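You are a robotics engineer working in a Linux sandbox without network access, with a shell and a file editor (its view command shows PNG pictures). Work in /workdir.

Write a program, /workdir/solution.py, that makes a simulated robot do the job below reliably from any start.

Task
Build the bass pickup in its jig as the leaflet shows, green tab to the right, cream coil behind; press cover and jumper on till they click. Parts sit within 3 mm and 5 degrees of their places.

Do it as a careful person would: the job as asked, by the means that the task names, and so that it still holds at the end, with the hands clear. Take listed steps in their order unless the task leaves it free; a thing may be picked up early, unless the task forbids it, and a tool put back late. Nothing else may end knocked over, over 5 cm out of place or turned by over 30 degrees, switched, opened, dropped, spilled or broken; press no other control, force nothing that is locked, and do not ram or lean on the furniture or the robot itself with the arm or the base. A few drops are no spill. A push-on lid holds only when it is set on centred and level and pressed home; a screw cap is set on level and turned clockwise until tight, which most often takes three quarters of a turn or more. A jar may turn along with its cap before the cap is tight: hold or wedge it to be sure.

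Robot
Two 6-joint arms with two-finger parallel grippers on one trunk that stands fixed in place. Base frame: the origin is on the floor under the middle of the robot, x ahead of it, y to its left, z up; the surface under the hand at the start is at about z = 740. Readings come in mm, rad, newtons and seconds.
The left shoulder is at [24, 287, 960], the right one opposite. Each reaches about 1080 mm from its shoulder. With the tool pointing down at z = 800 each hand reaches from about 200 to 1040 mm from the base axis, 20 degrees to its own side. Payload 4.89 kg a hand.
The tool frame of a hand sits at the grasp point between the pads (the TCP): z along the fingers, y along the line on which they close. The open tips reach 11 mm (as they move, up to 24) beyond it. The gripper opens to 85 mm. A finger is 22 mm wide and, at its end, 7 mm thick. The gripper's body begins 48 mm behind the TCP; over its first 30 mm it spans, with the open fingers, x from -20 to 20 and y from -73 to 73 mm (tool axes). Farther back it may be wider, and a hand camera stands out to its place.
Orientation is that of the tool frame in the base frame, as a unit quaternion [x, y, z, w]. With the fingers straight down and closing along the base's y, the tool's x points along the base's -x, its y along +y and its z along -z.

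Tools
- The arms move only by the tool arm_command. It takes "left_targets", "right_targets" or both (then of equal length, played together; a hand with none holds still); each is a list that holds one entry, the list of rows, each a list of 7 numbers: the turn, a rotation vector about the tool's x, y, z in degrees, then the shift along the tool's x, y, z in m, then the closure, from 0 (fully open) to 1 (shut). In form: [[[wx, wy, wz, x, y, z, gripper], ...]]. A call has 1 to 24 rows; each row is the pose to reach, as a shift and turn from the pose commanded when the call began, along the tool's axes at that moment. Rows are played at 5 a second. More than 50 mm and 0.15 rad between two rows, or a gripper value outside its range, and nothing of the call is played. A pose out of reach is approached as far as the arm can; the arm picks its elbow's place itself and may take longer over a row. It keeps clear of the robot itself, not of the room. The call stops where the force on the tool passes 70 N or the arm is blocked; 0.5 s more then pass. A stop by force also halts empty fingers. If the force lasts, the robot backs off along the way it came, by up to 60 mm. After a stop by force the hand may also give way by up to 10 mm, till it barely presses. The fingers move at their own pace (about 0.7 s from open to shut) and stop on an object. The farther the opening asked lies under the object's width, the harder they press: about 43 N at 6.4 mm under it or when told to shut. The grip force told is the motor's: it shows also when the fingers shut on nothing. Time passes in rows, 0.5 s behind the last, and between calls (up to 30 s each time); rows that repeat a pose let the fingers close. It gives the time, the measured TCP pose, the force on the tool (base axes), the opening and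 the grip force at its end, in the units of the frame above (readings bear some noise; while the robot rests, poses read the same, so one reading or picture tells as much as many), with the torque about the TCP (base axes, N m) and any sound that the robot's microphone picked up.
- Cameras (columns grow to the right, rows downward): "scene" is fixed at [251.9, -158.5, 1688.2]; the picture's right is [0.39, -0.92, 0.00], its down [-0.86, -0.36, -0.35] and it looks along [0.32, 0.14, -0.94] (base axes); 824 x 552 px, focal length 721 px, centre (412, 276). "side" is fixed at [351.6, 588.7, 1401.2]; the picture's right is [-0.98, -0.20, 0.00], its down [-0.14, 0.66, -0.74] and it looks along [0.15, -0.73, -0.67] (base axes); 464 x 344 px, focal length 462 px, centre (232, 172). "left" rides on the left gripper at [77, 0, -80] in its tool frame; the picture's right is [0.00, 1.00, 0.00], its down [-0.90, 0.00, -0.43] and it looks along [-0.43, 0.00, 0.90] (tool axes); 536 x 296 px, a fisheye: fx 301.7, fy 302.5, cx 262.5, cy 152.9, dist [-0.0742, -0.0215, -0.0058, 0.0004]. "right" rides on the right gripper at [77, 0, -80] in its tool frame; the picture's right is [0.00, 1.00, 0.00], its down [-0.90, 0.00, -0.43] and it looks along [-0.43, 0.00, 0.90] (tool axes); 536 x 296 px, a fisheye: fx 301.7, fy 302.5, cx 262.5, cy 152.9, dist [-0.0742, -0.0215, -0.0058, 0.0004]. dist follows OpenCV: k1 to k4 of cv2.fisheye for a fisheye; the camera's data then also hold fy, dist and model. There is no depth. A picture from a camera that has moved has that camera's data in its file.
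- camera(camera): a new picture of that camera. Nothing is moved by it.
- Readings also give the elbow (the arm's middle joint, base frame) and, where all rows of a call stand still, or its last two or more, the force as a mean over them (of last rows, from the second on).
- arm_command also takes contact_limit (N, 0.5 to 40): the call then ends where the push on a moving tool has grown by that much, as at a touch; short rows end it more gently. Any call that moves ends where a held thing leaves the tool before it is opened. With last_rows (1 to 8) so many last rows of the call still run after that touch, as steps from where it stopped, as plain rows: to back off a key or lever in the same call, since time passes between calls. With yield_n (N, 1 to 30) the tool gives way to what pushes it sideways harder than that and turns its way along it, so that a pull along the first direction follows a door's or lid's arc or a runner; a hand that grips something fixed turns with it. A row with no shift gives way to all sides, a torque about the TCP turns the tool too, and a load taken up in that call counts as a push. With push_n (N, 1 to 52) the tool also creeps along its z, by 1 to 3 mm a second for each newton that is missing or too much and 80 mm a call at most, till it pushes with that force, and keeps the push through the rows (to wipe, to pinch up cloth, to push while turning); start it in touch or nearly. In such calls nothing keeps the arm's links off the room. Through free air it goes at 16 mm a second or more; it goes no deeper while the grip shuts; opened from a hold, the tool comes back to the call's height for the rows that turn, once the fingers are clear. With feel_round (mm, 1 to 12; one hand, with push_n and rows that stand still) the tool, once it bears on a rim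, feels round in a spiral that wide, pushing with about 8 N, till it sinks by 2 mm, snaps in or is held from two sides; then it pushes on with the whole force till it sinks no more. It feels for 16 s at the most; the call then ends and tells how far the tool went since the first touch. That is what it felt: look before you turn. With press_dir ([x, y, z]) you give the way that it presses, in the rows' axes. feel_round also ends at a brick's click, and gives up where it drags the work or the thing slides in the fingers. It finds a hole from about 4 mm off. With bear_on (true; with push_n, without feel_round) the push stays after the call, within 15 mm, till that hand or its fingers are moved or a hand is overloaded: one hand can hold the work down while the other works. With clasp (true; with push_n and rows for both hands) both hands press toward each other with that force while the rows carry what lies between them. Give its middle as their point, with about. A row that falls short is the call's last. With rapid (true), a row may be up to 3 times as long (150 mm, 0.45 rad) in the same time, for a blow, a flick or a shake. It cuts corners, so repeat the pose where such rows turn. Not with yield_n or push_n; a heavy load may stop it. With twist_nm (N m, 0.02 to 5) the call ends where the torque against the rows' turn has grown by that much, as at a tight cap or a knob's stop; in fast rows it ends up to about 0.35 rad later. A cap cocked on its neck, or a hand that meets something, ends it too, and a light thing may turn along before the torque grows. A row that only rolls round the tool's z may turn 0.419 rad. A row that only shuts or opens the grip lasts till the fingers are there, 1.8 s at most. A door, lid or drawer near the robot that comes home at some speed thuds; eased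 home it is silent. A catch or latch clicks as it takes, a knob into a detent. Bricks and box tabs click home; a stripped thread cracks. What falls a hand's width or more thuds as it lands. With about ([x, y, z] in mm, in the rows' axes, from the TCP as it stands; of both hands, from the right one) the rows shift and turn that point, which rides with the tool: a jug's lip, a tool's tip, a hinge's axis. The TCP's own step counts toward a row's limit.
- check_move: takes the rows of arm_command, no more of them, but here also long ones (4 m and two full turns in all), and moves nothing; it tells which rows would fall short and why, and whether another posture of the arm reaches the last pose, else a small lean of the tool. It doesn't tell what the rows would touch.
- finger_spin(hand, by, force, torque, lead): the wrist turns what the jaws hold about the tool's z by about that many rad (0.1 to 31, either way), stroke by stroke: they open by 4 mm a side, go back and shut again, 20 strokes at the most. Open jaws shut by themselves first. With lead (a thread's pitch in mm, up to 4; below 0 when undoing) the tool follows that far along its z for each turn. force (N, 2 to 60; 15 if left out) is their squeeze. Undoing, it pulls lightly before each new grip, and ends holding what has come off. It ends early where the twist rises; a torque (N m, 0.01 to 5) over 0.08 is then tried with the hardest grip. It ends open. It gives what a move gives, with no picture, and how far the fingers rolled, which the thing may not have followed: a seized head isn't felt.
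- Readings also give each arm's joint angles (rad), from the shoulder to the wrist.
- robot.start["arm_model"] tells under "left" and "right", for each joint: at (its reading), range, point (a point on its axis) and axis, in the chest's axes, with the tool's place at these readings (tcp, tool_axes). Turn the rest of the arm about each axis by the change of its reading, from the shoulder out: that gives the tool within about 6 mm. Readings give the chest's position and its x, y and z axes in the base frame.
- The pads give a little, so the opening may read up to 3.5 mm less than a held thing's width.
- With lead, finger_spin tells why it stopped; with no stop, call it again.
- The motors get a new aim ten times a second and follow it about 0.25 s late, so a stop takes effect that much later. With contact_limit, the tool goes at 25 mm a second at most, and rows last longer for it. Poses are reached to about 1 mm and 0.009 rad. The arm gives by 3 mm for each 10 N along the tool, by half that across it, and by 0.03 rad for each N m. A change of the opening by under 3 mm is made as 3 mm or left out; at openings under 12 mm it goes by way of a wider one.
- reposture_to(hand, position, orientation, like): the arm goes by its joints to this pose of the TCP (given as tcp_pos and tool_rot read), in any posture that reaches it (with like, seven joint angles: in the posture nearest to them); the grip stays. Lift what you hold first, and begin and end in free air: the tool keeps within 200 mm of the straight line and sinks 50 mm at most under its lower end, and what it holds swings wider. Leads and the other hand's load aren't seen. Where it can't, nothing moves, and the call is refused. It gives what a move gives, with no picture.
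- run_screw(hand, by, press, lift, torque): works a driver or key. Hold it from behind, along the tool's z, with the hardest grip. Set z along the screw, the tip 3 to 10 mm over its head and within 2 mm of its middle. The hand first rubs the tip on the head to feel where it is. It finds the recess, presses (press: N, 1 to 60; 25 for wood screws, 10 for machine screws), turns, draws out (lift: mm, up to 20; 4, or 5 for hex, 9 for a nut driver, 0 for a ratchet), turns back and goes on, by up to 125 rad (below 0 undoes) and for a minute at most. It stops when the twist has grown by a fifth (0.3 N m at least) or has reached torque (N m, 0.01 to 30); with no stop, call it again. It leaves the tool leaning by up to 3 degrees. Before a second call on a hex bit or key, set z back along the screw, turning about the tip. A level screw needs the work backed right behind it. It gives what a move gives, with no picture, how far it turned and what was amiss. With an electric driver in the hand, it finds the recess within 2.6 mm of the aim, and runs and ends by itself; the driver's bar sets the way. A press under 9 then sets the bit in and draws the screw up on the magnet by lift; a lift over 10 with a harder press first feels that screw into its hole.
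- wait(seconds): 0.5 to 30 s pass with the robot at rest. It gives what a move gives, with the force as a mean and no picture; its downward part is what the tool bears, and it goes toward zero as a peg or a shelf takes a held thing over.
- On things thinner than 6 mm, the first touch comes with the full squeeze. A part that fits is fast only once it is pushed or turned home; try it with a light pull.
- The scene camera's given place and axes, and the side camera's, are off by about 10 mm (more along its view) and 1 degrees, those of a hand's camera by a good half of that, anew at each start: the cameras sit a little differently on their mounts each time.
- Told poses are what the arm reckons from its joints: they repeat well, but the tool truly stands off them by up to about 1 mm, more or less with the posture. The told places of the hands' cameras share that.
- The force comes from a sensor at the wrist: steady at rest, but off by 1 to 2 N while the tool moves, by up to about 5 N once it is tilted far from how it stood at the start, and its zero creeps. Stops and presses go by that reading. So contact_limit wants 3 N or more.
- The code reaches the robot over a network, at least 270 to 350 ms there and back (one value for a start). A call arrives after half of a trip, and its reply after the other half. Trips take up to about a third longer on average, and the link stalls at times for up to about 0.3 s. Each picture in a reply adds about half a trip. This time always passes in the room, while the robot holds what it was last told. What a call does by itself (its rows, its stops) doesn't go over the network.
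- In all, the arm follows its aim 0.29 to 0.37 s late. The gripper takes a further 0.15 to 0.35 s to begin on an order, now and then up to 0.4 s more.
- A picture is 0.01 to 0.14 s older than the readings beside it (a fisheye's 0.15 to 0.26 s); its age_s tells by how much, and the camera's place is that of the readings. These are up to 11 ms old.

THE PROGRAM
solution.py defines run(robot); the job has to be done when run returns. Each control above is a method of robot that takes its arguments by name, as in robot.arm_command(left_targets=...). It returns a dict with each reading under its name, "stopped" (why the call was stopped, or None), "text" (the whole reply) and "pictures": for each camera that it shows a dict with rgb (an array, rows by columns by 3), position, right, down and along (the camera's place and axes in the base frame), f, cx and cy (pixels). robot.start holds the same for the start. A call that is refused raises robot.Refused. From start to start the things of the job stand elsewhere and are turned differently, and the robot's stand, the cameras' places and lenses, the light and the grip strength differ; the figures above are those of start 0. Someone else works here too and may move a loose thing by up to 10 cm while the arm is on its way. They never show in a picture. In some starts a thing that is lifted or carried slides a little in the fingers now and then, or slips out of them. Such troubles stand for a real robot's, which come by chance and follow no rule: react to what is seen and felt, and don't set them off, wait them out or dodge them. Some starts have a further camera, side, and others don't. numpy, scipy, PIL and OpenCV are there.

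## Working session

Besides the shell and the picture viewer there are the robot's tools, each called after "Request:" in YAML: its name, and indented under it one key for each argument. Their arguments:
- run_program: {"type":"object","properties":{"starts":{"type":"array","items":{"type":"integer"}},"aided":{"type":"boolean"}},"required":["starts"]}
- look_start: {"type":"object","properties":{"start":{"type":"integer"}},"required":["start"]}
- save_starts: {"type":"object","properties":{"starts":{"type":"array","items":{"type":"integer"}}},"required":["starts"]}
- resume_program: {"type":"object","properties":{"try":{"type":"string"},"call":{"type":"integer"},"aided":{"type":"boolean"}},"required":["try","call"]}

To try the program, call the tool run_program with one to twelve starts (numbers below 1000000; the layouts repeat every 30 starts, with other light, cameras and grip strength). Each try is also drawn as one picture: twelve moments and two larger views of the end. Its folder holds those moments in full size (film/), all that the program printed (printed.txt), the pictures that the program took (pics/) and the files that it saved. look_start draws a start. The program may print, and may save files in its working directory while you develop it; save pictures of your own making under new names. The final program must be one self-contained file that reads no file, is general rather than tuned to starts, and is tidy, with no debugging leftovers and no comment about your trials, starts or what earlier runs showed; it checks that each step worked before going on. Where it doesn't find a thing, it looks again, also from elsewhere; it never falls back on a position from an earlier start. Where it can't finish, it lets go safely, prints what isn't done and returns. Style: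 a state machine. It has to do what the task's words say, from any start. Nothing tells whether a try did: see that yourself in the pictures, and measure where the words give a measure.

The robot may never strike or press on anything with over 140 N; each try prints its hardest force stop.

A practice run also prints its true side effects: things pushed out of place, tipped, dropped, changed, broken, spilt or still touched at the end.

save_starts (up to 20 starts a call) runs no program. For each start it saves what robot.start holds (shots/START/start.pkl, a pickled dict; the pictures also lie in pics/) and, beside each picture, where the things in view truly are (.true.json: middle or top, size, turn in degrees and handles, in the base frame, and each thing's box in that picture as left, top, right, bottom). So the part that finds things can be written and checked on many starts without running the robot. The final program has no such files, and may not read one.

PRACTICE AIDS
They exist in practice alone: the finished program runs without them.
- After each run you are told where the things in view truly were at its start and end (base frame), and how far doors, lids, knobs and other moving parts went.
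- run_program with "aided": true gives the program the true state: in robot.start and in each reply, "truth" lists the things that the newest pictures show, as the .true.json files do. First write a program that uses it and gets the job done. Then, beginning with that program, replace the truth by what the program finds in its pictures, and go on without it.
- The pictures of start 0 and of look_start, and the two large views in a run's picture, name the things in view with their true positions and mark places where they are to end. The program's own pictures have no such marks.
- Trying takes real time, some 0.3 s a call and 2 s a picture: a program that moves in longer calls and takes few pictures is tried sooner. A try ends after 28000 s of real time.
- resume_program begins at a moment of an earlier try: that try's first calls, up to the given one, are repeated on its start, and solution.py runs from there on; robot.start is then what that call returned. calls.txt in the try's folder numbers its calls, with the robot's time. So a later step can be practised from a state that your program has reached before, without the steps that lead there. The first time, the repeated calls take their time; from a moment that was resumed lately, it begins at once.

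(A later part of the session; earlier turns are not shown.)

View /workdir/v/a.png

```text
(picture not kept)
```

```bash
cd /workdir && sed -n 520,1000p solution.py
```

```text
        self.aim = between(poses[-1], self.pose, 0.4) if followed and not self.reply["stopped"] else self.pose
        self.clicked |= bool(re.search(r"^heard:.*(snap|click)", self.reply["text"], re.MULTILINE))
        return not self.reply["stopped"]

    def go(self, *goals, pace=40.0, hold=0, **options):
        """Moves in straight lines through the goals; tells whether nothing stopped it."""
        poses, last = [], self.aim
        for goal in goals:
            count = int(np.ceil(max(distance(last, goal) / pace, angle(last, goal) / 8) - 0.001))
            poses += [between(last, goal, (k + 1) / count) for k in range(count)]
            last = goal
        poses += [last] * hold
        return all(self._play(poses[k:k + 24], **options) for k in range(0, len(poses), 24))

    def reach(self, *goals, **options):
        """Moves through free air to the last goal."""
        arrived = self.go(*goals, hold=1, **options)
        require(arrived and distance(self.pose, goals[-1]) < 6 and angle(self.pose, goals[-1]) < 4,
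                f"the {self.side} hand did not get where it was sent ({self.reply['stopped'] or 'out of reach'})")

    def aim_opening(self, opening):
        """Has the fingers go to this opening during the next move."""
        self.closure = float(np.clip(1 - opening / FULL_OPENING, 0, 1))

    def set_opening(self, opening):
        self.aim_opening(opening)
        self.go(hold=5)

    def push(self, force, rows=6, **options):
        """Presses along the fingers."""
        self.go(hold=rows, push_n=force, **options)
        self.aim = self.pose

    def withdraw(self, length):
        """Backs away along the fingers; a rub, or the give of the arm after a push, may cut the first go short."""
        goal = self.aim @ shift(z=-length)
        if not self.go(goal, pace=15) or distance(self.pose, goal) > 2.5:
            self.reach(goal, pace=15)

    def look(self):
        view = View(self.robot.camera(camera=self.side)["pictures"][self.side], self.mount)
        self.told_cameras.append(difference(self.pose, view.told))
        view.tool = view.told @ inverse(nudge(np.median(self.told_cameras, axis=0)))
        view.fingers = moved(fingers(self.opening), view.tool)
        return view

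    def bearing(self, position):
        """The heading of the arm's plane with the tool at that position."""
        x, y = position[:2] - self.shoulder[:2]
        return np.degrees(np.arctan2(y, x) - np.arcsin(np.clip(self.wrist_offset / np.hypot(x, y), -1, 1)))

    def roll(self, pose):
        """How far the wrist is rolled from the middle of its range."""
        return wrap(np.degrees(np.arctan2(-pose[0, 1], pose[1, 1])) - self.bearing(pose[:3, 3]))

    def can_reach(self, pose):
        return abs(self.roll(pose)) < 160 and 300 < np.linalg.norm(pose[:2, 3] - self.shoulder[:2]) < 880

    def travel(self, goal, height, farthest, lean):
        """Goes up, across at that height at least and down; it crosses and turns no farther ahead than that."""
        height = max(height, self.aim[2, 3], goal[2, 3])
        above = [raised(pose, height - pose[2, 3]) for pose in (self.aim, goal)]
        if angle(*above) < 25 and distance(*above) < 90:
            self.reach(*above, goal)
            return
        start, end = (shift(x=min(0, farthest - pose[0, 3])) @ pose for pose in above)
        middle = (start[:3, 3] + end[:3, 3]) / 2
        yaw = self.bearing(middle) + (self.roll(start) + self.roll(end)) / 2
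        midway = frame(middle, rot("z", yaw) @ rot("y", lean) @ FINGERS_DOWN)
        self.reach(above[0], start, midway, end, above[1], goal)


# ---------------------------------------------------------------- finding the jig

STOP_MIDDLES = np.array([(48.0 * sx, 25.0 * sy, 3.0) for sx, sy in CORNERS])


def spot_jig(view, height):
    """The jig's rough pose and the pixels of its four red corner stops, if the view shows them."""
    pixels = np.array([pixel for pixel, _ in view.blobs(view.colours[..., RED], 25)]).reshape(-1, 2)
    spots = view.on_level(pixels, height + 3)[:, :2] @ (1, 1j)
    pattern = STOP_MIDDLES[:, :2] @ (1, 1j)
    best, least = None, 4.0
    for a, b in itertools.permutations(spots, 2):
        middle, twist = (a + b) / 2, (a - b) / (pattern[0] - pattern[2])
        gaps = np.abs(middle + twist * pattern[:, None] - spots)
        if 0.8 < abs(twist) < 1.25 and -twist.imag > abs(twist.real) and gaps.min(1).max() < least:
            pose = frame((middle.real, middle.imag, height), rot("z", np.angle(twist, deg=True)))
            best, least = (pose, pixels[gaps.argmin(1)]), gaps.min(1).max()
    return best


def calibrate(views, height, height_spread):
    """The camera's offset on its mount and the jig's pose, from views of the empty jig."""
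    spotted = [(view, found) for view in views if (found := spot_jig(view, height))]
    require(len(spotted) >= 5, "the jig's corner stops are not all in view")
    guess = spotted[0][1][0]
    spreads = np.array([50, 50, height_spread, 0.03, 0.03, 10, 20, 20, 30, 2, 2, 2])

    def misses(numbers):
        stops = apply(guess @ nudge(numbers), STOP_MIDDLES)
        return np.r_[np.ravel([view.remount(numbers[6:]).project(stops) - pixels for view, (_, pixels) in spotted]),
                     numbers / spreads]

    numbers = least_squares(misses, np.zeros(12), loss="soft_l1").x
    for reach in (5, 3, 3):
        edges = [Edges(view.remount(numbers[6:]), JIG, guess @ nudge(numbers), reach) for view in views]

        def displacements(trial):
            for e in edges:
                e.view.remount(trial[6:])
            return np.concatenate([e.displacement(guess @ nudge(trial)) for e in edges])

        numbers, matched = align(edges, displacements, spreads, numbers, reach)
    require(matched.mean() > 0.5, "the views of the jig do not agree")
    return numbers[6:], guess @ nudge(numbers)


# ---------------------------------------------------------------- the things to find and the steps

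@dataclass
class Mark:
    """A patch of one colour as seen from above, weighed by itself and against the band around it."""
    colour: int
    half_size: tuple
    middle: tuple = (0, 0)
    radius: float = 0.0
    weight: float = 1.0
    contrast: float = 1.0


@dataclass(eq=False)
class Grip:
    """The width between the pads and the tool's pose on the part."""
    width: float
    tool: np.ndarray
    fits: bool = True       # whether the part can be fitted with it, or only be moved to a better place

    def spare(self, lean):
        """The same grip with the hand leaning; the finger tips' lower corner keeps its height."""
        to_tips = shift(z=tip_length(self.width))
        tips = raised(self.tool @ to_tips @ turn("y", lean), FINGER_HALF_WIDTH * abs(np.sin(np.radians(lean))))
        return Grip(self.width, tips @ inverse(to_tips), False)


@dataclass(eq=False)
class Kind:
    """One kind of thing as it rests on the bench. It looks the same after a turn by its period."""
    name: str
    model: list
    top: float
    marks: list
    grips: list = ()
    period: float = 180.0
    may_tilt: bool = False
    tipped: "Kind" = None   # what it becomes when it is tipped onto its +x end
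    toppled: "Kind" = None  # what it becomes when it falls over sideways

    def ready(self):
        """The kind that it is when it stands as it is to be fitted."""
        return self.tipped.ready() if self.tipped else self.toppled or self

    def spare_grips(self):
        return [grip.spare(lean) for lean in (0, 15, -15, 30, -30) for grip in self.grips]


@dataclass(eq=False)
class Thing:
    kind: Kind
    pose: np.ndarray
    quality: float = 0.0
    askew: bool = False     # it lies on the assembly, at any tilt

    def solids(self):
        return moved(self.kind.model, self.pose)

    def overlaps(self, other):
        """Whether the middle of either lies within the outline of the other, seen from above."""
        return any(a.kind.model[0].clearance(np.r_[difference(a.pose, b.pose)[:2], a.kind.model[0].middle[2]]) < 3
                   for a, b in ((self, other), (other, self)))


ALONG_A_BAR = (0, -7, 7, -14, 14, -21, 21)
ROUND = 15.0


def grips(width, height, offsets, yaw=0.0):
    return [Grip(width, turn("z", yaw) @ pinch(width, offset, height)) for offset in offsets]


def on_its_side(kind, mark):
    """That kind of bar standing on a long narrow face, as it may after a fall."""
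    height, thickness = kind.grips[0].width, kind.top
    return Kind(f"{kind.name} on its side", moved(kind.model, shift(0, thickness / 2, height / 2) @ turn("x", 90)),
                height - 1, [mark], grips(thickness, 0.67 * height, ALONG_A_BAR), toppled=kind)


BASE_PLATE = Kind(
    "base plate", PLATE, 5,
    [Mark(GREEN, (10, 11), (60, 0), weight=0.4, contrast=0.15), Mark(BRASS, (34, 22), weight=0.2, contrast=0)]
    + [Mark(BLACK, (5, 21), (42 * s, 0), weight=0.2, contrast=0.1) for s in (-1, 1)],
    grips(25, 9.5, [PIN_X]) + grips(25, 9.5, [PIN_X], 180), period=360, may_tilt=True)
BAR_MAGNET = Kind("bar magnet", MAGNET, 5, [Mark(GREY, (42, 6))], grips(12, 0.5, ALONG_A_BAR))
BLACK_COIL = Kind("black coil", coil(BLACK), 12, [Mark(BLACK, (46, 10.5), radius=6)], grips(21, 4, ALONG_A_BAR))
CREAM_COIL = Kind("cream coil", coil(CREAM), 12, [Mark(CREAM, (46, 10.5), radius=6)], grips(21, 6, ALONG_A_BAR))
STANDING_POLE = Kind("pole piece", POLE, 22, [Mark(STEEL, (4.2, 4.2), radius=4.2)],
                     grips(9, 12.5, (0, -4, 4)) + grips(9, 16, (0, -4, 4)), period=ROUND)
PICKUP_COVER = Kind("cover", COVER, 20, [Mark(BLACK, (50, 25), radius=3)],
                    grips(50, 6, ALONG_A_BAR + (-30, 30)) + grips(50, 12, ALONG_A_BAR + (-30, 30)))
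STANDING_JUMPER = Kind("jumper", JUMPER, 16, [], grips(15, 6, [-4]))
POLE_ON_SIDE = Kind("lying pole piece", LYING_POLE, 7, [Mark(STEEL, (11, 3))],
                    grips(9, 1, (0, -6, 6)) + grips(22, 1, (0, -5, 5), 90), tipped=STANDING_POLE)
JUMPER_ON_SIDE = Kind("lying jumper", LYING_JUMPER, 12, [Mark(RED, (8, 7.5))],
                      grips(15, 3, (0, -4, 4, -8, 8)) + grips(16, 3, (0, -4, 4, -8, 8), 90), tipped=STANDING_JUMPER)
# A jumper on any of its four narrow faces; from above they look alike.
JUMPER_ON_EDGE = Kind("jumper on edge", JUMPER, 16, [], JUMPER_ON_SIDE.grips, tipped=JUMPER_ON_SIDE)
SOUGHT_KINDS = (BASE_PLATE, BAR_MAGNET, BLACK_COIL, CREAM_COIL, STANDING_POLE, POLE_ON_SIDE, PICKUP_COVER,
                JUMPER_ON_SIDE, on_its_side(BAR_MAGNET, Mark(GREY, (42, 2.5))),
                *(on_its_side(kind, Mark(COPPER, (42, 4.5), weight=2)) for kind in (BLACK_COIL, CREAM_COIL)))

STANDING_LEAFLET = Kind(
    "leaflet", LEAFLET, 2,
    [Mark(WHITE, (208, 3), (0, 4), weight=0.35, contrast=0), Mark(WOOD, (208, 4), (0, -5), weight=0.35, contrast=0)]
    + [Mark(colour, (5, 3), (x * s, 4), weight=0.075, contrast=0)
       for colour, x in ((WHITE, 204), (WOOD, 217)) for s in (-1, 1)])
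POLE_RACK = Kind("rack", RACK, 11, [Mark(WOOD, (4.5, 4.5), (x, 0), 4.5, -1 / 8, -1 / 8) for x in range(-147, 148, 42)])
PARTS_TRAY = Kind("tray", TRAY, 4, [Mark(SLATE, (46, 55), weight=2), Mark(WOOD, (46, 55), weight=-0.5, contrast=0)])


@dataclass(eq=False)
class Step:
    """One part of the leaflet. Heights count from the part's seat."""
    kind: Kind
    seat: np.ndarray
    entry: float            # where the part begins to go into or onto its guide
    release: float          # where the fingers let go of it
    press: Grip             # where the finger tips then bear on it
    play: float = 1.3       # how far short of the release it may come to a stop
    clicks: bool = False
    guide: "Step" = None


def leaflet_steps():
    def on_top(height, opening=0, x=0):
        return Grip(opening, pinch(opening, x, height))

    coils = [Step(kind, shift(0, y, COIL_SEAT), 17, release, on_top(COIL_HEIGHT))
             for kind, y, release in ((BLACK_COIL, -ROW_Y, 0), (CREAM_COIL, ROW_Y, 7))]
    poles = [Step(STANDING_POLE, shift(x, row.seat[1, 3], PLATE_TOP), 17, 5.5, on_top(POLE_LENGTH), guide=row)
             for row in coils for x in POLE_XS]
    return [Step(BASE_PLATE, np.eye(4), 5.5, 0, on_top(PLATE_TOP), 1.8),
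            Step(BAR_MAGNET, shift(z=PLATE_TOP), 5, 0, on_top(5)), *coils, *poles,
            Step(PICKUP_COVER, shift(z=PLATE_TOP), 22, 0, on_top(20, 36), 3, clicks=True),
            Step(STANDING_JUMPER, shift(60, 0, PLATE_TOP), 8, 0, on_top(16, x=-4), 3, clicks=True)]


# ---------------------------------------------------------------- searching the bench

OWN_HALF_WIDTH = 308.0      # farther from the jig, the neighbours have their things
CELL = 1.5


def supports(kind, places, ground):
    """Each height of the ground's solids, and at which of the places that kind of thing may rest on it."""
    heights = {}
    for solid in ground:
        near = solid.clearance(places * (1, 1, 0) + solid.middle * (0, 0, 1)) < kind.model[0].radius
        if near.any():
            top = round(solid.rings[1][:, 2].mean(), 1)
            heights[top] = heights.get(top, False) | near
    return heights


class BenchMap:
    """The colours of the bench from above, blended from many views; sharp for all that lies at the height asked."""

    def __init__(self, views, jig, hidden=()):
        self.views, self.bench = views, jig @ shift(z=-BOARD_HEIGHT)
        self.cells = np.stack(np.meshgrid(np.arange(-330, 330, CELL), np.arange(-270, 200, CELL)), -1)
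        self.places = apply(self.bench, np.dstack([self.cells, np.zeros(self.cells.shape[:2])]))
        self.weights = [self._weights(view, list(hidden)) for view in views]
        self.layers = {}
        self.area = self._bench_area()

    @staticmethod
    def _weights(view, hidden):
        """How much each pixel counts: more the more steeply it looks down, nothing where the bench is hidden."""
        pixels = np.stack(np.meshgrid(*(np.arange(1, size, 3) for size in view.size)), -1)
        rays = view.rays(pixels)
        free = np.isinf(cast(view.fingers + hidden, view.origin, rays.reshape(-1, 3))[0]).reshape(rays.shape[:2])
        free = cv2.erode((free & view.shows(pixels)).astype(np.uint8), np.ones((3, 3)))
        weights = free * np.clip(-rays[..., 2] - 0.6, 0, 1) ** 2
        return cv2.resize(weights.astype(np.float32), tuple(map(int, view.size)))

    def _bench_area(self):
        """The cells behind the front edge of the wooden top and between its sides."""
        wood, from_first = self.layer(WOOD, self.bench[2, 3]) > 0.5, np.logical_or.accumulate
        rows, columns = wood.mean(1) > 0.5, (wood.mean(0) > 0.4) & (np.abs(self.cells[0, :, 0]) < OWN_HALF_WIDTH)
        area = np.outer(from_first(rows), from_first(columns) & from_first(columns[::-1])[::-1])
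        return cv2.erode(area.astype(np.uint8), np.ones((3, 3)))

    def contains(self, thing):
        place = difference(self.bench, thing.pose)[:3]
        return place[2] > -5 and sample(self.area, (place[None, None, :2] - self.cells[0, 0]) / CELL)[0, 0] > 0

    def layer(self, colour, height):
        if (colour, height) not in self.layers:
            points = self.places[::8, ::8] * (1, 1, 0) + (0, 0, height)
            rows, columns = np.indices(self.cells.shape[:2], np.float32) / 8
            total = np.zeros(self.cells.shape[:2] + (2,), np.float32)
            for view, weights in zip(self.views, self.weights):
                pixels = cv2.remap(view.project(points).astype(np.float32), columns, rows, cv2.INTER_LINEAR)
                weighted = np.dstack([view.colours[..., colour] * weights, weights])
                total += cv2.remap(weighted, pixels, None, cv2.INTER_LINEAR)
            self.layers[colour, height] = total[..., 0] / (total[..., 1] + 1e-3)
        return self.layers[colour, height]

    @staticmethod
    def _templates(marks, degrees):
        span = int(max(np.hypot(*np.add(np.abs(mark.middle), mark.half_size)) for mark in marks) / CELL) + 5
        places = np.stack(np.meshgrid(*[np.arange(-span, span + 1) * CELL] * 2), -1) @ rot("z", degrees)[:2, :2]
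        templates = {}
        for mark in marks:
            beyond = np.abs(places - mark.middle) - mark.half_size + mark.radius
            outside = np.linalg.norm(np.maximum(beyond, 0), axis=-1) + np.minimum(beyond.max(-1), 0) - mark.radius
            patch, band = np.clip(0.5 - outside / CELL, 0, 1), np.clip(2.2 - np.abs(outside - 4) / CELL, 0, 1)
            template = mark.weight * patch / patch.sum() - mark.contrast * band / band.sum()
            templates[mark.colour] = templates.get(mark.colour, 0) + template.astype(np.float32)
        return templates

    def sightings(self, kind, headings, ground, most):
        """The places where the map looks most like that kind of thing, the best first."""
        scores, choices = np.zeros(self.cells.shape[:2]), np.zeros(self.cells.shape)
        heights = supports(kind, self.places, ground)
        for degrees in headings:
            templates = self._templates(kind.marks, degrees)
            for height, near in heights.items():
                score = self.area * near * sum(cv2.filter2D(self.layer(colour, height + kind.top), -1, template)
                                               for colour, template in templates.items())
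                choices[score > scores] = degrees, height - self.bench[2, 3]
                scores = np.maximum(scores, score)
        found = []
        while len(found) < most and scores.max() > 0.3:
            peak = np.unravel_index(scores.argmax(), scores.shape)
            degrees, support = choices[peak]
            found.append(Thing(kind, self.bench @ shift(*self.cells[peak], support) @ turn("z", degrees), scores[peak]))
            scores[np.linalg.norm(self.cells - self.cells[peak], axis=-1) < max(12, 0.6 * kind.model[0].radius)] = 0
        return found

    def best_views(self, thing, count):
        middle = apply(thing.pose, (0, 0, thing.kind.top))
        merits = [sample(weights, np.clip(view.project(middle), 0, view.size)[None, None])[0, 0]
                  for view, weights in zip(self.views, self.weights)]
        return [self.views[k] for k in np.argsort(merits)[::-1][:count] if merits[k] > 0.002]


def beds(outline, ground):
    """The heights at which a level thing with that outline may lie: on the highest solid that is under it."""
    tops = np.array([solid.rings[1][:, 2].mean() for solid in ground])
    gaps = np.array([(outline[:, :2] @ walls[:, :2].T + walls[:, 3]).max(1).min()
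                     for walls in (solid.planes[np.abs(solid.planes[:, 2]) < 0.5] for solid in ground)])
    return np.unique(tops[(gaps < 2) & (tops >= tops[gaps < -3].max(initial=-np.inf))].round(1))


def refine(thing, views, ground, reach):
    """The thing at the pose that the views show; its quality is the share of its edges that is seen."""
    kind = thing.kind
    model, spin = (FREE_POLE, 0.01) if kind is STANDING_POLE else (kind.model, 6)
    may_tilt = kind.may_tilt or thing.askew and kind.model[0].radius > 20
    lean = 8 if may_tilt else 0.02
    pose = thing.pose
    for _ in range(1 + may_tilt):
        pose, match = fit(model, pose, views, (4, 4, 5 if len(views) > 1 else 0.3, lean, lean, spin), reach)
    misses = beds(apply(pose, kind.model[0].points), ground) - pose[2, 3]
    miss = min(misses, key=abs, default=np.inf)
    if tilt(pose) < 2.5 and abs(miss) < (2 if len(misses) > 1 else 9) and not thing.askew:
        level = frame(pose[:3, 3] + (0, 0, miss), rot("z", heading(pose)))
        pose, match = fit(model, level, views, (2, 2, 0.1, 0.02, 0.02, spin), 4)
    return Thing(kind, pose, match, thing.askew)


def find_fixtures(views, jig):
    """The leaflet, the rack and the tray, as far as they are seen."""
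    bench = BenchMap(views, jig)
    return [thing for kind in (STANDING_LEAFLET, POLE_RACK, PARTS_TRAY)
            for thing in bench.sightings(kind, np.arange(-6, 6.1, 1), moved(BENCH, jig), 1)]


def find_parts(bench, wanted, ground, doubts, askew=False):
    """The loose parts. wanted lists the kind of each; doubts tells how often a thing was sought there in vain."""
    candidates = []
    for kind in SOUGHT_KINDS:
        if kind.ready() in wanted:
            headings = [0] if kind.period == ROUND else np.arange(0, kind.period, 7.5)
            for sighting in bench.sightings(kind, headings, ground, 6 + wanted.count(kind)):
                if seen_in := bench.best_views(sighting, 4):
                    sighting.askew = askew
                    thing = refine(sighting, seen_in, ground, 6)
                    thing.quality *= sighting.quality
                    if thing.quality > 0.15 and bench.contains(thing):
                        candidates.append(thing)
    found, wanted = [], list(wanted)
    for thing in sorted(candidates, key=lambda c: (c.kind.ready() is STANDING_POLE, -c.quality * 0.5 ** doubts(c))):
        if thing.kind.ready() in wanted and not any(map(thing.overlaps, found)):
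            found.append(thing)
            wanted.remove(thing.kind.ready())
    return found


# ---------------------------------------------------------------- tipping a part, and the jumper's holes

PICK_LEAN = 55.0


def tipping(kind):
    """How a part is tipped onto its +x end: the grip's width, the tool's pose before, and the hold afterward."""
    half_length, width = kind.tipped.top / 2, kind.tipped.grips[0].width
    half_thickness = kind.tipped.model[0].rings[0][:, 0].max()
    before = pinch(width, half_length - 8.4, 9.7, 180, PICK_LEAN)
    return width, before, inverse(before) @ shift(half_length, 0, half_thickness) @ turn("y", -90)


def face_viewpoint(pose):
    """The tool pose for a close, low look at the lying jumper's +x face."""
    return pose @ raised(viewpoint(np.array([8, 0, 6.0]), 65, 180, PICK_LEAN - 90), 24)


def hole_contrast(view, pose):
    """How much darker the lying jumper's +x face is where its two holes would be."""
    across, up = np.meshgrid(np.arange(-7, 7.01, 0.25), np.arange(2, 10.01, 0.25))
    points = apply(pose, np.dstack([np.full_like(up, 8), across, up]))
    face = np.log(sample(view.rgb[..., 0], view.project(points)) + 12)
    dips = cv2.GaussianBlur(face, (0, 0), 7) - cv2.GaussianBlur(face, (0, 0), 2.5)
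    return max(min(dips[row, column - 12], dips[row, column + 12]) for row in range(11, 22) for column in range(25, 32))


def jumper_guesses(pose, askew=False):
    """The ways in which the jumper may rest at that place, beginning with the one that the pose tells."""
    return [Thing(kind, pose @ turn("z", degrees), askew=askew)
            for kind in (JUMPER_ON_SIDE, JUMPER_ON_EDGE) for degrees in (0, 90)]


def guesses(part):
    """The ways in which a part may rest that a first sighting can't tell apart."""
    if part.kind in (JUMPER_ON_SIDE, JUMPER_ON_EDGE):
        return jumper_guesses(part.pose, part.askew)
    offsets = ALONG_A_BAR if part.kind.ready() is BAR_MAGNET else [0]
    return [Thing(part.kind, part.pose @ shift(offset), askew=part.askew) for offset in offsets]


# ---------------------------------------------------------------- the job

SPARE_OPENING = 7.0
MOST_SETBACKS = 9           # in any one step of the leaflet
NEIGHBOURS_SPACE = box((-600, -345), (-300, 300), (-15, 84), HIDDEN)


def hand_solids(opening, tool):
    return moved(fingers(opening) + HAND_BODY, tool)


class Job:
    """The state machine. Each state is a method that returns the next state."""

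    def __init__(self, robot):
        self.hands = [Hand(robot, side) for side in ("left", "right")]
        self.hand = None                    # the hand at work; the other one rests
        self.steps, self.built = leaflet_steps(), []
        self.bench_height = robot.start["chest position"][2] - 220.0
        self.fixtures, self.loose = [], []
        self.missed, self.blocked = [], []  # things that were not where they seemed; tool poses that met something
        self.part = self.grip = None
        self.hold = self.home = None        # the held part in the tool frame; the tool's pose with the part seated
        self.surveys = self.setbacks = 0

    # ---- what is where

    def assembly(self, steps=None):
        return [solid for step in (self.built if steps is None else steps)
                for solid in moved(step.kind.model, step.seat)]
```

```bash
cd /workdir && sed -n 1000,1482p solution.py
```

```text
    def obstacles(self):
        """All that the hand has to keep off, but for the part in work."""
        things = [thing for thing in self.fixtures + self.loose if thing is not self.part]
        return ([solid for thing in things for solid in thing.solids()]
                + moved(JIG + BOARD + self.assembly() + [NEIGHBOURS_SPACE], self.hand.jig))

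    def ground(self):
        """All that a loose part may rest on, but for the assembly."""
        return moved(BENCH + BOARD, self.hand.jig) + [
            solid for thing in self.fixtures if thing.kind is not STANDING_LEAFLET for solid in thing.solids()]

    def doubts(self, thing):
        return sum(miss.kind.ready() is thing.kind.ready() and distance(miss.pose, thing.pose) < 12
                   for miss in self.missed)

    def expect(self, found, trouble):
        """Raises a setback, and remembers the place, if the part in work was not found there."""
        if not found:
            self.missed.append(copy.copy(self.part))
            raise Setback(f"the {self.part.kind.name} {trouble}")

    def find_again(self, choices, views, reach):
        """Takes the choice that best agrees with the views for the part in work."""
        found = max((refine(choice, views, self.ground(), reach) for choice in choices),
                    key=lambda thing: thing.quality)
        self.expect(found.quality > 0.35, "is not at its place")
        self.part.kind, self.part.pose = found.kind, found.pose

    def hand_toward(self, y):
        return self.hands[0 if y > 0 else 1]

    def clear_spot(self, solids):
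        """A pose on the bench with room for these solids either way round, best before the jig between the arms."""
        bench, obstacles = self.hand.jig @ shift(z=-BOARD_HEIGHT), self.obstacles()
        solids = solids + moved(solids, turn("z", 180))
        places = sorted(itertools.product(range(-120, 241, 20), range(-115, 21, 15)),
                        key=lambda place: np.hypot(apply(bench, (*place, 0))[1], 2 * (place[1] + 100)))
        best, most = None, -np.inf
        for place in places:
            room = gap(moved(solids, bench @ shift(*place)), obstacles, 6)
            if room > most:
                best, most = bench @ shift(*place), room
            if most >= 6:
                break
        return best

    def plan_grip(self, hand, spare=False, keep_roll=None):
        """Chooses the grip that has the most room around it, and tells that room."""
        part = self.part
        obstacles = [solid for solid in self.obstacles() if solid.clearance(part.pose[:3, 3]) < 200]
        choices = part.kind.spare_grips() if spare or part.askew else part.kind.grips
        best, room_of_best, most = None, -np.inf, -np.inf
        for degrees, (rank, grip) in itertools.product(np.arange(0, 360, part.kind.period), enumerate(choices)):
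            pose = part.pose @ turn("z", degrees)
            tool = pose @ grip.tool
            if hand.can_reach(tool) and not any(distance(tool, b) < 4 and angle(tool, b) < 20 for b in self.blocked):
                room = gap(hand_solids(grip.width + SPARE_OPENING, tool), obstacles, 5)
                roll = hand.roll(tool) - (-90 * hand.sign if keep_roll is None else keep_roll)
                merit = room + 4 * min(room - 1, 0) - 0.1 * rank - abs(roll) / (300 if keep_roll is None else 30)
                if merit > most:
                    best, room_of_best, most = (pose, grip), room, merit
        if best:
            part.pose, self.grip = best
        return room_of_best

    # ---- moving

    def use(self, hand):
        if self.hand not in (None, hand):
            self.travel(self.hand.rest)
        self.hand = hand

    def travel(self, goal):
        """Goes over all that lies on the bench and short of the leaflet, with a held part level."""
        farthest = self.hand.jig[0, 3] + 45 if self.hand.jig is not None else np.inf
        lean = np.degrees(np.arcsin(self.hold[0, 2])) if self.holding() else 0
        self.hand.travel(goal, self.bench_height + 95, farthest, lean)

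    def hover(self):
        """The tool pose over the chosen grip."""
        tool = self.part.pose @ self.grip.tool
        return raised(tool, max(30, self.bench_height + 72 - tool[2, 3]))

    def holding(self):
        return self.hold is not None and self.hand.opening > 5

    def may_be_seated(self):
        """Whether the part has clicked, or has left the fingers so near its seat that it may have dropped onto it."""
        if self.home is None or self.holding():
            return False
        return self.hand.clicked or self.hold is not None and np.hypot(*difference(self.home, self.hand.pose)[:2]) < 6

    def close_on(self, width, tool):
        """Comes down along the fingers onto the tool pose, and grips."""
        hand = self.hand
        hand.go(tool @ shift(z=-20), tool, pace=4, contact_limit=6)
        if distance(hand.pose, tool) > 2.5:
            self.blocked.append(tool)
            raise Setback(f"the fingers met something on their way to the {self.part.kind.name}")
        hand.set_opening(0)
        gripped = -5 < hand.opening - width < 2.5
        if not gripped:
            hand.set_opening(width + SPARE_OPENING)
        self.expect(gripped, "is not between the fingers")

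    def let_go(self, lift):
        hand = self.hand
        hand.set_opening(hand.opening + 6)
        self.hold = None
        hand.withdraw(lift)

    def put_down(self, needs=()):
        """Sets the held part on a clear spot, which also has room for what it needs there."""
        hand, part = self.hand, self.part
        spot = self.clear_spot([*part.kind.model, *hand_solids(hand.opening + 6, inverse(self.hold)), *needs])
        pose = min((spot, spot @ turn("z", 180)), key=lambda pose: abs(hand.roll(pose @ inverse(self.hold))))
        tool = pose @ inverse(self.hold)
        self.travel(raised(tool, 20))
        require(self.holding(), f"the {part.kind.name} slipped out")
        hand.go(raised(tool, -2), pace=2, contact_limit=4)
        self.let_go(30)
        part.pose, part.askew = pose, False

    def detour(self, reason):
        """Counts a way round as a setback, so that the job can't go in circles."""
        self.setbacks += 1
        require(self.setbacks < MOST_SETBACKS, reason)

    # ---- states: getting ready

    def start(self):
        for self.hand in reversed(self.hands):
            self.hand.reach(self.hand.rest)
        return self.calibrate

    def calibrate(self):
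        """Measures a camera's place on its hand by the empty jig, and the jig's height by touch."""
        self.use(next(hand for hand in self.hands if hand.jig is None))
        hand, height = self.hand, self.bench_height + BOARD_HEIGHT
        hand.aim_opening(FULL_OPENING)
        for place in ((620, 30), (520, 30), (620, 170), (620, -110), (720, 30)):
            self.travel(viewpoint(np.array([*place, height]), 330))
            if spotted := spot_jig(hand.look(), height):
                break
        require(spotted, "the jig is not in view")
        views = []
        for yaw, offset, span in ((90, 20, 190), (90, -10, 270), (0, -30, 200), (0, 30, 190), (-90, 20, 190),
                                  (-90, -10, 270)):
            yaw = yaw * hand.sign + self.setbacks % 3 * 7
            self.travel(viewpoint(spotted[0][:3, 3] + rot("z", yaw) @ (offset, 0, 0), span, yaw))
            views.append(hand.look())
        hand.mount, jig = calibrate(views, height, 3)
        hand.aim_opening(17)
        touch = frame(jig[:3, 3]) @ pinch(17, 0, 0, -90 * hand.sign)
        hand.reach(raised(touch, 12))
        require(not hand.go(raised(touch, -8), pace=1.5, contact_limit=4), "the jig's board was not felt")
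        height = hand.pose[2, 3] - tip_length(hand.opening)
        hand.reach(raised(touch, 30))
        require(abs(height - jig[2, 3]) < 6, "something lies on the jig")
        hand.mount, hand.jig = calibrate(views, height, 0.02)
        self.bench_height = height - BOARD_HEIGHT
        return self.calibrate if any(hand.jig is None for hand in self.hands) else self.survey

    def survey(self):
        """Looks over the whole bench, each time from other places, and lists what lies there."""
        views, aside = [], ((0, 0), (30, 30), (-30, -20))[self.surveys % 3]
        for hand in sorted(self.hands, key=lambda other: other is not self.hand):
            self.use(hand)
            hand.aim_opening(FULL_OPENING)
            for x, y in ((75, 0), (225, 0), (225, -100), (75, -100), (75, -200), (225, -200)):
                self.travel(viewpoint(apply(hand.jig, (aside[0] - x * hand.sign, aside[1] + y, 256)), 0, 0, 5))
                views.append(hand.look())
        self.surveys += 1
        jig = self.hand.jig
        self.fixtures = self.fixtures or find_fixtures(views, jig)
        hidden = [solid for thing in self.fixtures if thing.kind is STANDING_LEAFLET for solid in thing.solids()]
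        hidden += moved(JIG, jig)
        wanted = [step.kind for step in self.steps]
        bench = BenchMap(views, jig, hidden + moved(self.assembly(), jig))
        self.loose = find_parts(bench, wanted, self.ground(), self.doubts)
        trusted = [thing.kind.ready() for thing in self.loose if thing.quality > 0.2 and not self.doubts(thing)]
        if self.built and wanted and trusted.count(wanted[0]) < wanted.count(wanted[0]):
            # The part for this step may have dropped onto the assembly.
            alike = self.assembly([step for step in self.built if step.kind is wanted[0]])
            bench = BenchMap(views, jig, hidden + moved(alike, jig))
            self.loose += find_parts(bench, wanted[:1], moved(LEDGES, jig), self.doubts, askew=True)
        return self.choose

    # ---- states: fetching a part

    def choose(self):
        """Picks the next step's part and the hand for it. Where it is hemmed in, it or a neighbour is moved first."""
        if not self.steps:
            return self.finish
        kind = self.steps[0].kind
        parts = [thing for thing in self.loose if thing.kind.ready() is kind]
        require(parts, f"no {kind.name} is in view")
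        parts.sort(key=lambda thing: (self.doubts(thing), not thing.askew, thing.kind is not kind,
                                      self.hand_toward(thing.pose[1, 3]) is not self.hand))
        neighbours = [thing for thing in self.loose
                      if thing not in parts and gap(thing.solids(), parts[0].solids(), 25) < 25]
        for things, spare, least_room in ((parts, False, 2), (parts, False, 0.5), (parts, True, 1),
                                          (neighbours, True, 1)):
            for side, self.part in itertools.product((1, -1), things):
                hand = self.hand_toward(side * self.part.pose[1, 3])
                if self.plan_grip(hand, spare) > least_room:
                    self.use(hand)
                    return self.approach
        self.part = parts[0]
        self.use(self.hand_toward(self.part.pose[1, 3]))
        if self.part.askew or self.setbacks > MOST_SETBACKS // 2:
            require(self.plan_grip(self.hand, True) > -1.5, f"there is no room to grip the {kind.name}")
            return self.approach
        return self.drag

    def approach(self):
        """Finds the part anew from over its grip and from aside of that."""
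        hand, part, obstacles, hover = self.hand, self.part, self.obstacles(), self.hover()
        hand.aim_opening(self.grip.width + 14)
        ways = ((-50, 35), (-50, -35), (-20, 45), (-20, -45), (-50, 0), (20, 0))
        self.travel(max((raised(hover, 35) @ shift(*way) for way in ways),
                        key=lambda pose: gap(hand_solids(self.grip.width + 14, pose), obstacles, 10)))
        views = [hand.look()]
        hand.reach(hover)
        views.append(hand.look())
        self.find_again(guesses(part), views, 9)
        if self.plan_grip(hand, not self.grip.fits, hand.roll(hover)) > (-0.5 if self.grip.fits else -2):
            return self.grasp
        self.detour(f"there is no room to grip the {part.kind.name}")
        return self.choose

    def grasp(self):
        hand, tool, hover = self.hand, self.part.pose @ self.grip.tool, self.hover()
        hand.aim_opening(self.grip.width + SPARE_OPENING)
        if angle(hover, hand.aim) > 25:
            self.travel(hover)
        hand.reach(hover)
        self.close_on(self.grip.width, tool)
        x, _, z = difference(hand.pose, tool)[:3]
        self.hold = shift(x, 0, z) @ inverse(self.grip.tool)
        if not self.grip.fits:
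            return self.move_aside
        if self.part.kind.toppled:
            return self.topple
        return self.lay_down if self.part.kind.tipped else self.line_up

    def move_aside(self):
        self.put_down()
        self.detour(f"the {self.steps[0].kind.name} can't be gripped as it is to be fitted")
        return self.choose

    def drag(self):
        """Draws a part that is hemmed in into the open, with the shut finger tips pressed on its top."""
        hand, part = self.hand, self.part
        obstacles = [solid for solid in self.obstacles() if solid.rings[1][0, 2] > part.pose[2, 3] + 2]

        def merit(way):
            gaps = [gap(moved(part.solids(), shift(*way * k / 5)), obstacles, 20) for k in range(6)]
            x, y = difference(hand.jig, shift(*way) @ part.pose)[:2]
            off_the_bench = max(0, abs(x) - 230, -190 - y)
            return gaps[-1] + 10 * min(0, min(gaps) - min(gaps[0], 2)) - np.linalg.norm(way) / 30 - off_the_bench

        way = max((rot("z", degrees) @ part.pose[:3, 0] * length
                   for degrees in range(0, 360, 30) for length in (25, 55, 100)), key=merit)
        tool = max((part.pose @ turn("z", degrees) @ shift(y=aside) @ pinch(0, 0, part.kind.top)
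                    for degrees in range(0, 360, 90) for aside in (0, -3, 3)),
                   key=lambda pose: (hand.can_reach(pose), gap(hand_solids(0, pose), obstacles, 4)))
        hand.aim_opening(0)
        self.travel(raised(tool, 25))
        self.expect(not hand.go(raised(tool, -3), pace=2, contact_limit=5), "is not at its place")
        hand.go(shift(*way) @ hand.aim, pace=8, push_n=8)
        hand.aim = hand.pose
        hand.withdraw(30)
        self.detour(f"there is no room to grip the {part.kind.name}")
        return self.survey

    # ---- states: turning a part right way up

    def topple(self):
        """Sets a bar that stands on its side down past its balance, so that it falls flat."""
        thickness, height = self.grip.width, self.part.kind.toppled.grips[0].width
        lean = np.degrees(np.arctan2(thickness, height)) + 10
        self.hold = self.hold @ shift(y=thickness / 2) @ turn("x", lean) @ shift(y=height / 2)
        self.part.kind = self.part.kind.toppled
        return self.move_aside

    def lay_down(self):
        """Lays the part on a clear spot, pointing to the left or the right."""
        part = self.part
        width, before, hold = tipping(part.kind)
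        self.put_down([solid for tool in (before, inverse(hold), part.kind.tipped.grips[0].tool)
                       for solid in hand_solids(width + SPARE_OPENING, tool)])
        if part.pose[1, 0] * (part.pose[1, 3] + 40 * self.hand.sign) < 0:
            part.pose = part.pose @ turn("z", 180)
        return self.tip if part.kind is POLE_ON_SIDE else self.examine

    def examine(self):
        """Looks at the jumper's ends, to see how it rests and which end has the holes."""
        hand, part, ends = self.hand, self.part, []
        hand.aim_opening(FULL_OPENING)
        for laid in (part.pose, part.pose @ turn("z", 180)):
            self.travel(face_viewpoint(laid))
            view = hand.look()
            self.find_again(jumper_guesses(laid), [view], 16)
            if angle(laid, part.pose) > 45:
                self.detour("the jumper lies crosswise")
                require(self.plan_grip(hand) > -0.5, "there is no room to grip the jumper")
                return self.grasp
            if part.kind is JUMPER_ON_EDGE:
                self.detour("the jumper rests on a narrow face")
                return self.tip
            ends.append((hole_contrast(view, part.pose), part.pose))
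            if ends[-1][0] > 0.1:
                break
        part.pose = max(ends, key=lambda end: end[0])[1]
        return self.tip

    def tip(self):
        """Grips the part with the hand leaning one way, and leans it the other way to set the part on its end.

        The fingers first point to their arm's own side, which keeps the wrist high and over the bench.
        """
        self.use(self.hand_toward(self.part.pose[1, 0]))
        hand, part = self.hand, self.part
        width, before, hold = tipping(part.kind)
        hand.aim_opening(width + 14)
        self.travel(raised(part.pose @ before, 30))
        part.pose, match = fit(part.kind.model, part.pose, [hand.look()], (4, 4, 0.1, 0.02, 0.02, 8), 12)
        self.expect(match > 0.3, "is not at its place")
        hand.reach(part.pose @ before @ shift(z=-30))
        self.close_on(width, part.pose @ before)
        self.hold, part.kind = hold, part.kind.tipped
        tool = part.pose @ inverse(hold)
        hand.reach(raised(hand.aim, 25), raised(tool, 25), raised(tool, 10))
        require(self.holding(), f"the {part.kind.name} slipped out")
        hand.go(raised(tool, -3), pace=1.5, contact_limit=4)
        self.let_go(35)
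        return self.choose

    # ---- states: fitting a part

    def check_hold(self, view):
        """Measures how the part sits in the fingers."""
        kind, guess = self.part.kind, view.tool @ self.hold
        require(self.holding(), f"the {kind.name} slipped out")
        spin = 0.01 if kind.period == ROUND else 0.5
        pose, match = fit(kind.model, guess, [view], (2, 0.4, 0.2, 0.3, 0.2, spin), 8)
        if kind is STANDING_POLE and match < 0.55:
            return  # a pole's bright top does not stand out against every ground
        require(match > 0.35 and distance(guess, pose) < 2.5, f"the {kind.name} has slid in the fingers")
        self.hold = inverse(view.tool) @ pose

    def measure_stack(self, view, guides):
        """The plate's pose as these fitted parts show it, or the jig's while it is empty."""
        jig = self.hand.jig
        hidden = moved(self.part.kind.model, view.tool @ self.hold, HIDDEN)
        hidden += moved(self.assembly([step for step in self.built if step not in guides]), jig)
        if guides:
            hidden += moved(JIG, jig)
        pose, match = fit(self.assembly(guides) or JIG, jig, [view], (0.6, 0.6, 0.1, 0.02, 0.02, 0.4), 4, hidden)
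        return pose if match > 0.3 else jig

    def push_till_click(self, height):
        """Presses harder and harder while the hand's height over its goal shows the part to be on its catch."""
        for force in (15, 25, 35, 45, 52):
            if not self.hand.clicked and abs(height()) < 2.5:
                self.hand.push(force)

    def line_up(self):
        """Carries the part over its seat, and finds by sight the tool pose at which it is home."""
        hand, step = self.hand, self.steps[0]
        around = moved(self.assembly() + JIG, hand.jig)

        def merit(seat):
            tool = raised(hand.jig @ seat @ inverse(self.hold), step.release)
            return gap(hand_solids(self.grip.width + 6, tool), around, 1.5), -abs(hand.roll(tool))

        seat = max([step.seat] + [step.seat @ turn("z", 180)] * (step.kind.period < 360), key=merit)
        self.home, hand.clicked = hand.jig @ seat @ inverse(self.hold), False
        self.travel(raised(self.home, step.entry + 20))
        self.check_hold(hand.look())
        hand.reach(raised(hand.jig @ seat @ inverse(self.hold), step.entry + 6))
        view = hand.look()
        self.check_hold(view)
        self.home = self.measure_stack(view, [step.guide] if step.guide else self.built) @ seat @ inverse(self.hold)
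        return self.insert

    def insert(self):
        """Lowers the part; where it catches on an edge, feels round for the way in."""
        hand, step = self.hand, self.steps[0]

        def height():
            return hand.pose[2, 3] - self.home[2, 3]

        hand.reach(raised(self.home, step.entry + 4))
        hand.reach(raised(self.home, step.entry + 2))
        hand.go(raised(self.home, step.release or -1.5), pace=2, contact_limit=8)
        for radius in (2, 4):
            if height() > step.release + step.play and self.holding() and not hand.clicked:
                hand.push(10, feel_round=radius)
        if step.kind is STANDING_JUMPER:
            self.push_till_click(height)    # in the grip, which keeps it from turning on its pins
        guided = height() < max(step.release + step.play, step.entry - 5)
        require(guided or hand.clicked, f"the {step.kind.name} does not go onto its seat")
        self.let_go(22)
        return self.press

    def press(self):
        """Presses the part home with the finger tips, and feels that it is at its height."""
        hand, step = self.hand, self.steps[0]
        tool = min((hand.jig @ step.seat @ turn("z", degrees) @ step.press.tool for degrees in (0, 180)),
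                   key=lambda pose: angle(pose, hand.aim))

        def height():
            return hand.pose[2, 3] - tool[2, 3]

        hand.set_opening(step.press.width)
        hand.reach(raised(tool, hand.aim[2, 3] - tool[2, 3]))
        hand.go(raised(tool, -4), pace=2, contact_limit=5)
        if 1.5 < height() < step.entry - 4:
            hand.push(10)
        if step.clicks:
            self.push_till_click(height)
        reached = height()
        hand.withdraw(22)
        require(reached > -2.5, f"the {step.kind.name} is not on its seat")
        if reached > 1.5 or step.clicks and not hand.clicked:
            self.home = raised(self.home, max(reached - 3, step.release))
            return self.take_back
        self.built.append(self.steps.pop(0))
        self.loose.remove(self.part)
        self.setbacks, self.blocked, self.home = 0, [], None
        return self.choose

    def take_back(self):
        """Grips a part that has not gone home again, so that it can be fitted anew."""
        hand = self.hand
        hand.set_opening(self.grip.width + SPARE_OPENING)
        hand.reach(raised(self.home, hand.aim[2, 3] - self.home[2, 3]))
        self.close_on(self.grip.width, self.home)
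        self.hold = inverse(self.grip.tool)
        raise Setback(f"the {self.part.kind.name} does not go home")

    # ---- states: the end, and setbacks

    def finish(self):
        self.use(None)
        print("The pickup is built.")

    def recover(self):
        """Gets the hand free and clear; a part that it still holds is set down."""
        self.hand.withdraw(30)
        if self.may_be_seated():
            self.hold = None
            return self.press
        if self.holding():
            self.put_down()
        self.hold = self.home = None
        if self.setbacks >= MOST_SETBACKS:
            return self.give_up
        return self.survey if all(hand.jig is not None for hand in self.hands) else self.calibrate

    def give_up(self):
        """Lowers what the hand holds till it rests on something, lets go and tells what is left."""
        print("Not done:", ", ".join(step.kind.name for step in self.steps) or "taking the hands away")
        with contextlib.suppress(Setback, self.hand.robot.Refused):
            if self.holding():
                self.hand.go(raised(self.hand.aim, self.bench_height - self.hand.aim[2, 3]), pace=4, contact_limit=4)
                self.let_go(30)
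            self.use(None)


def run(robot):
    job = Job(robot)
    state = job.start
    while state:
        try:
            state = state()
        except (Setback, robot.Refused) as trouble:
            print("Setback:", trouble)
            job.setbacks += 1
            state = job.recover if job.setbacks <= MOST_SETBACKS else job.give_up
```

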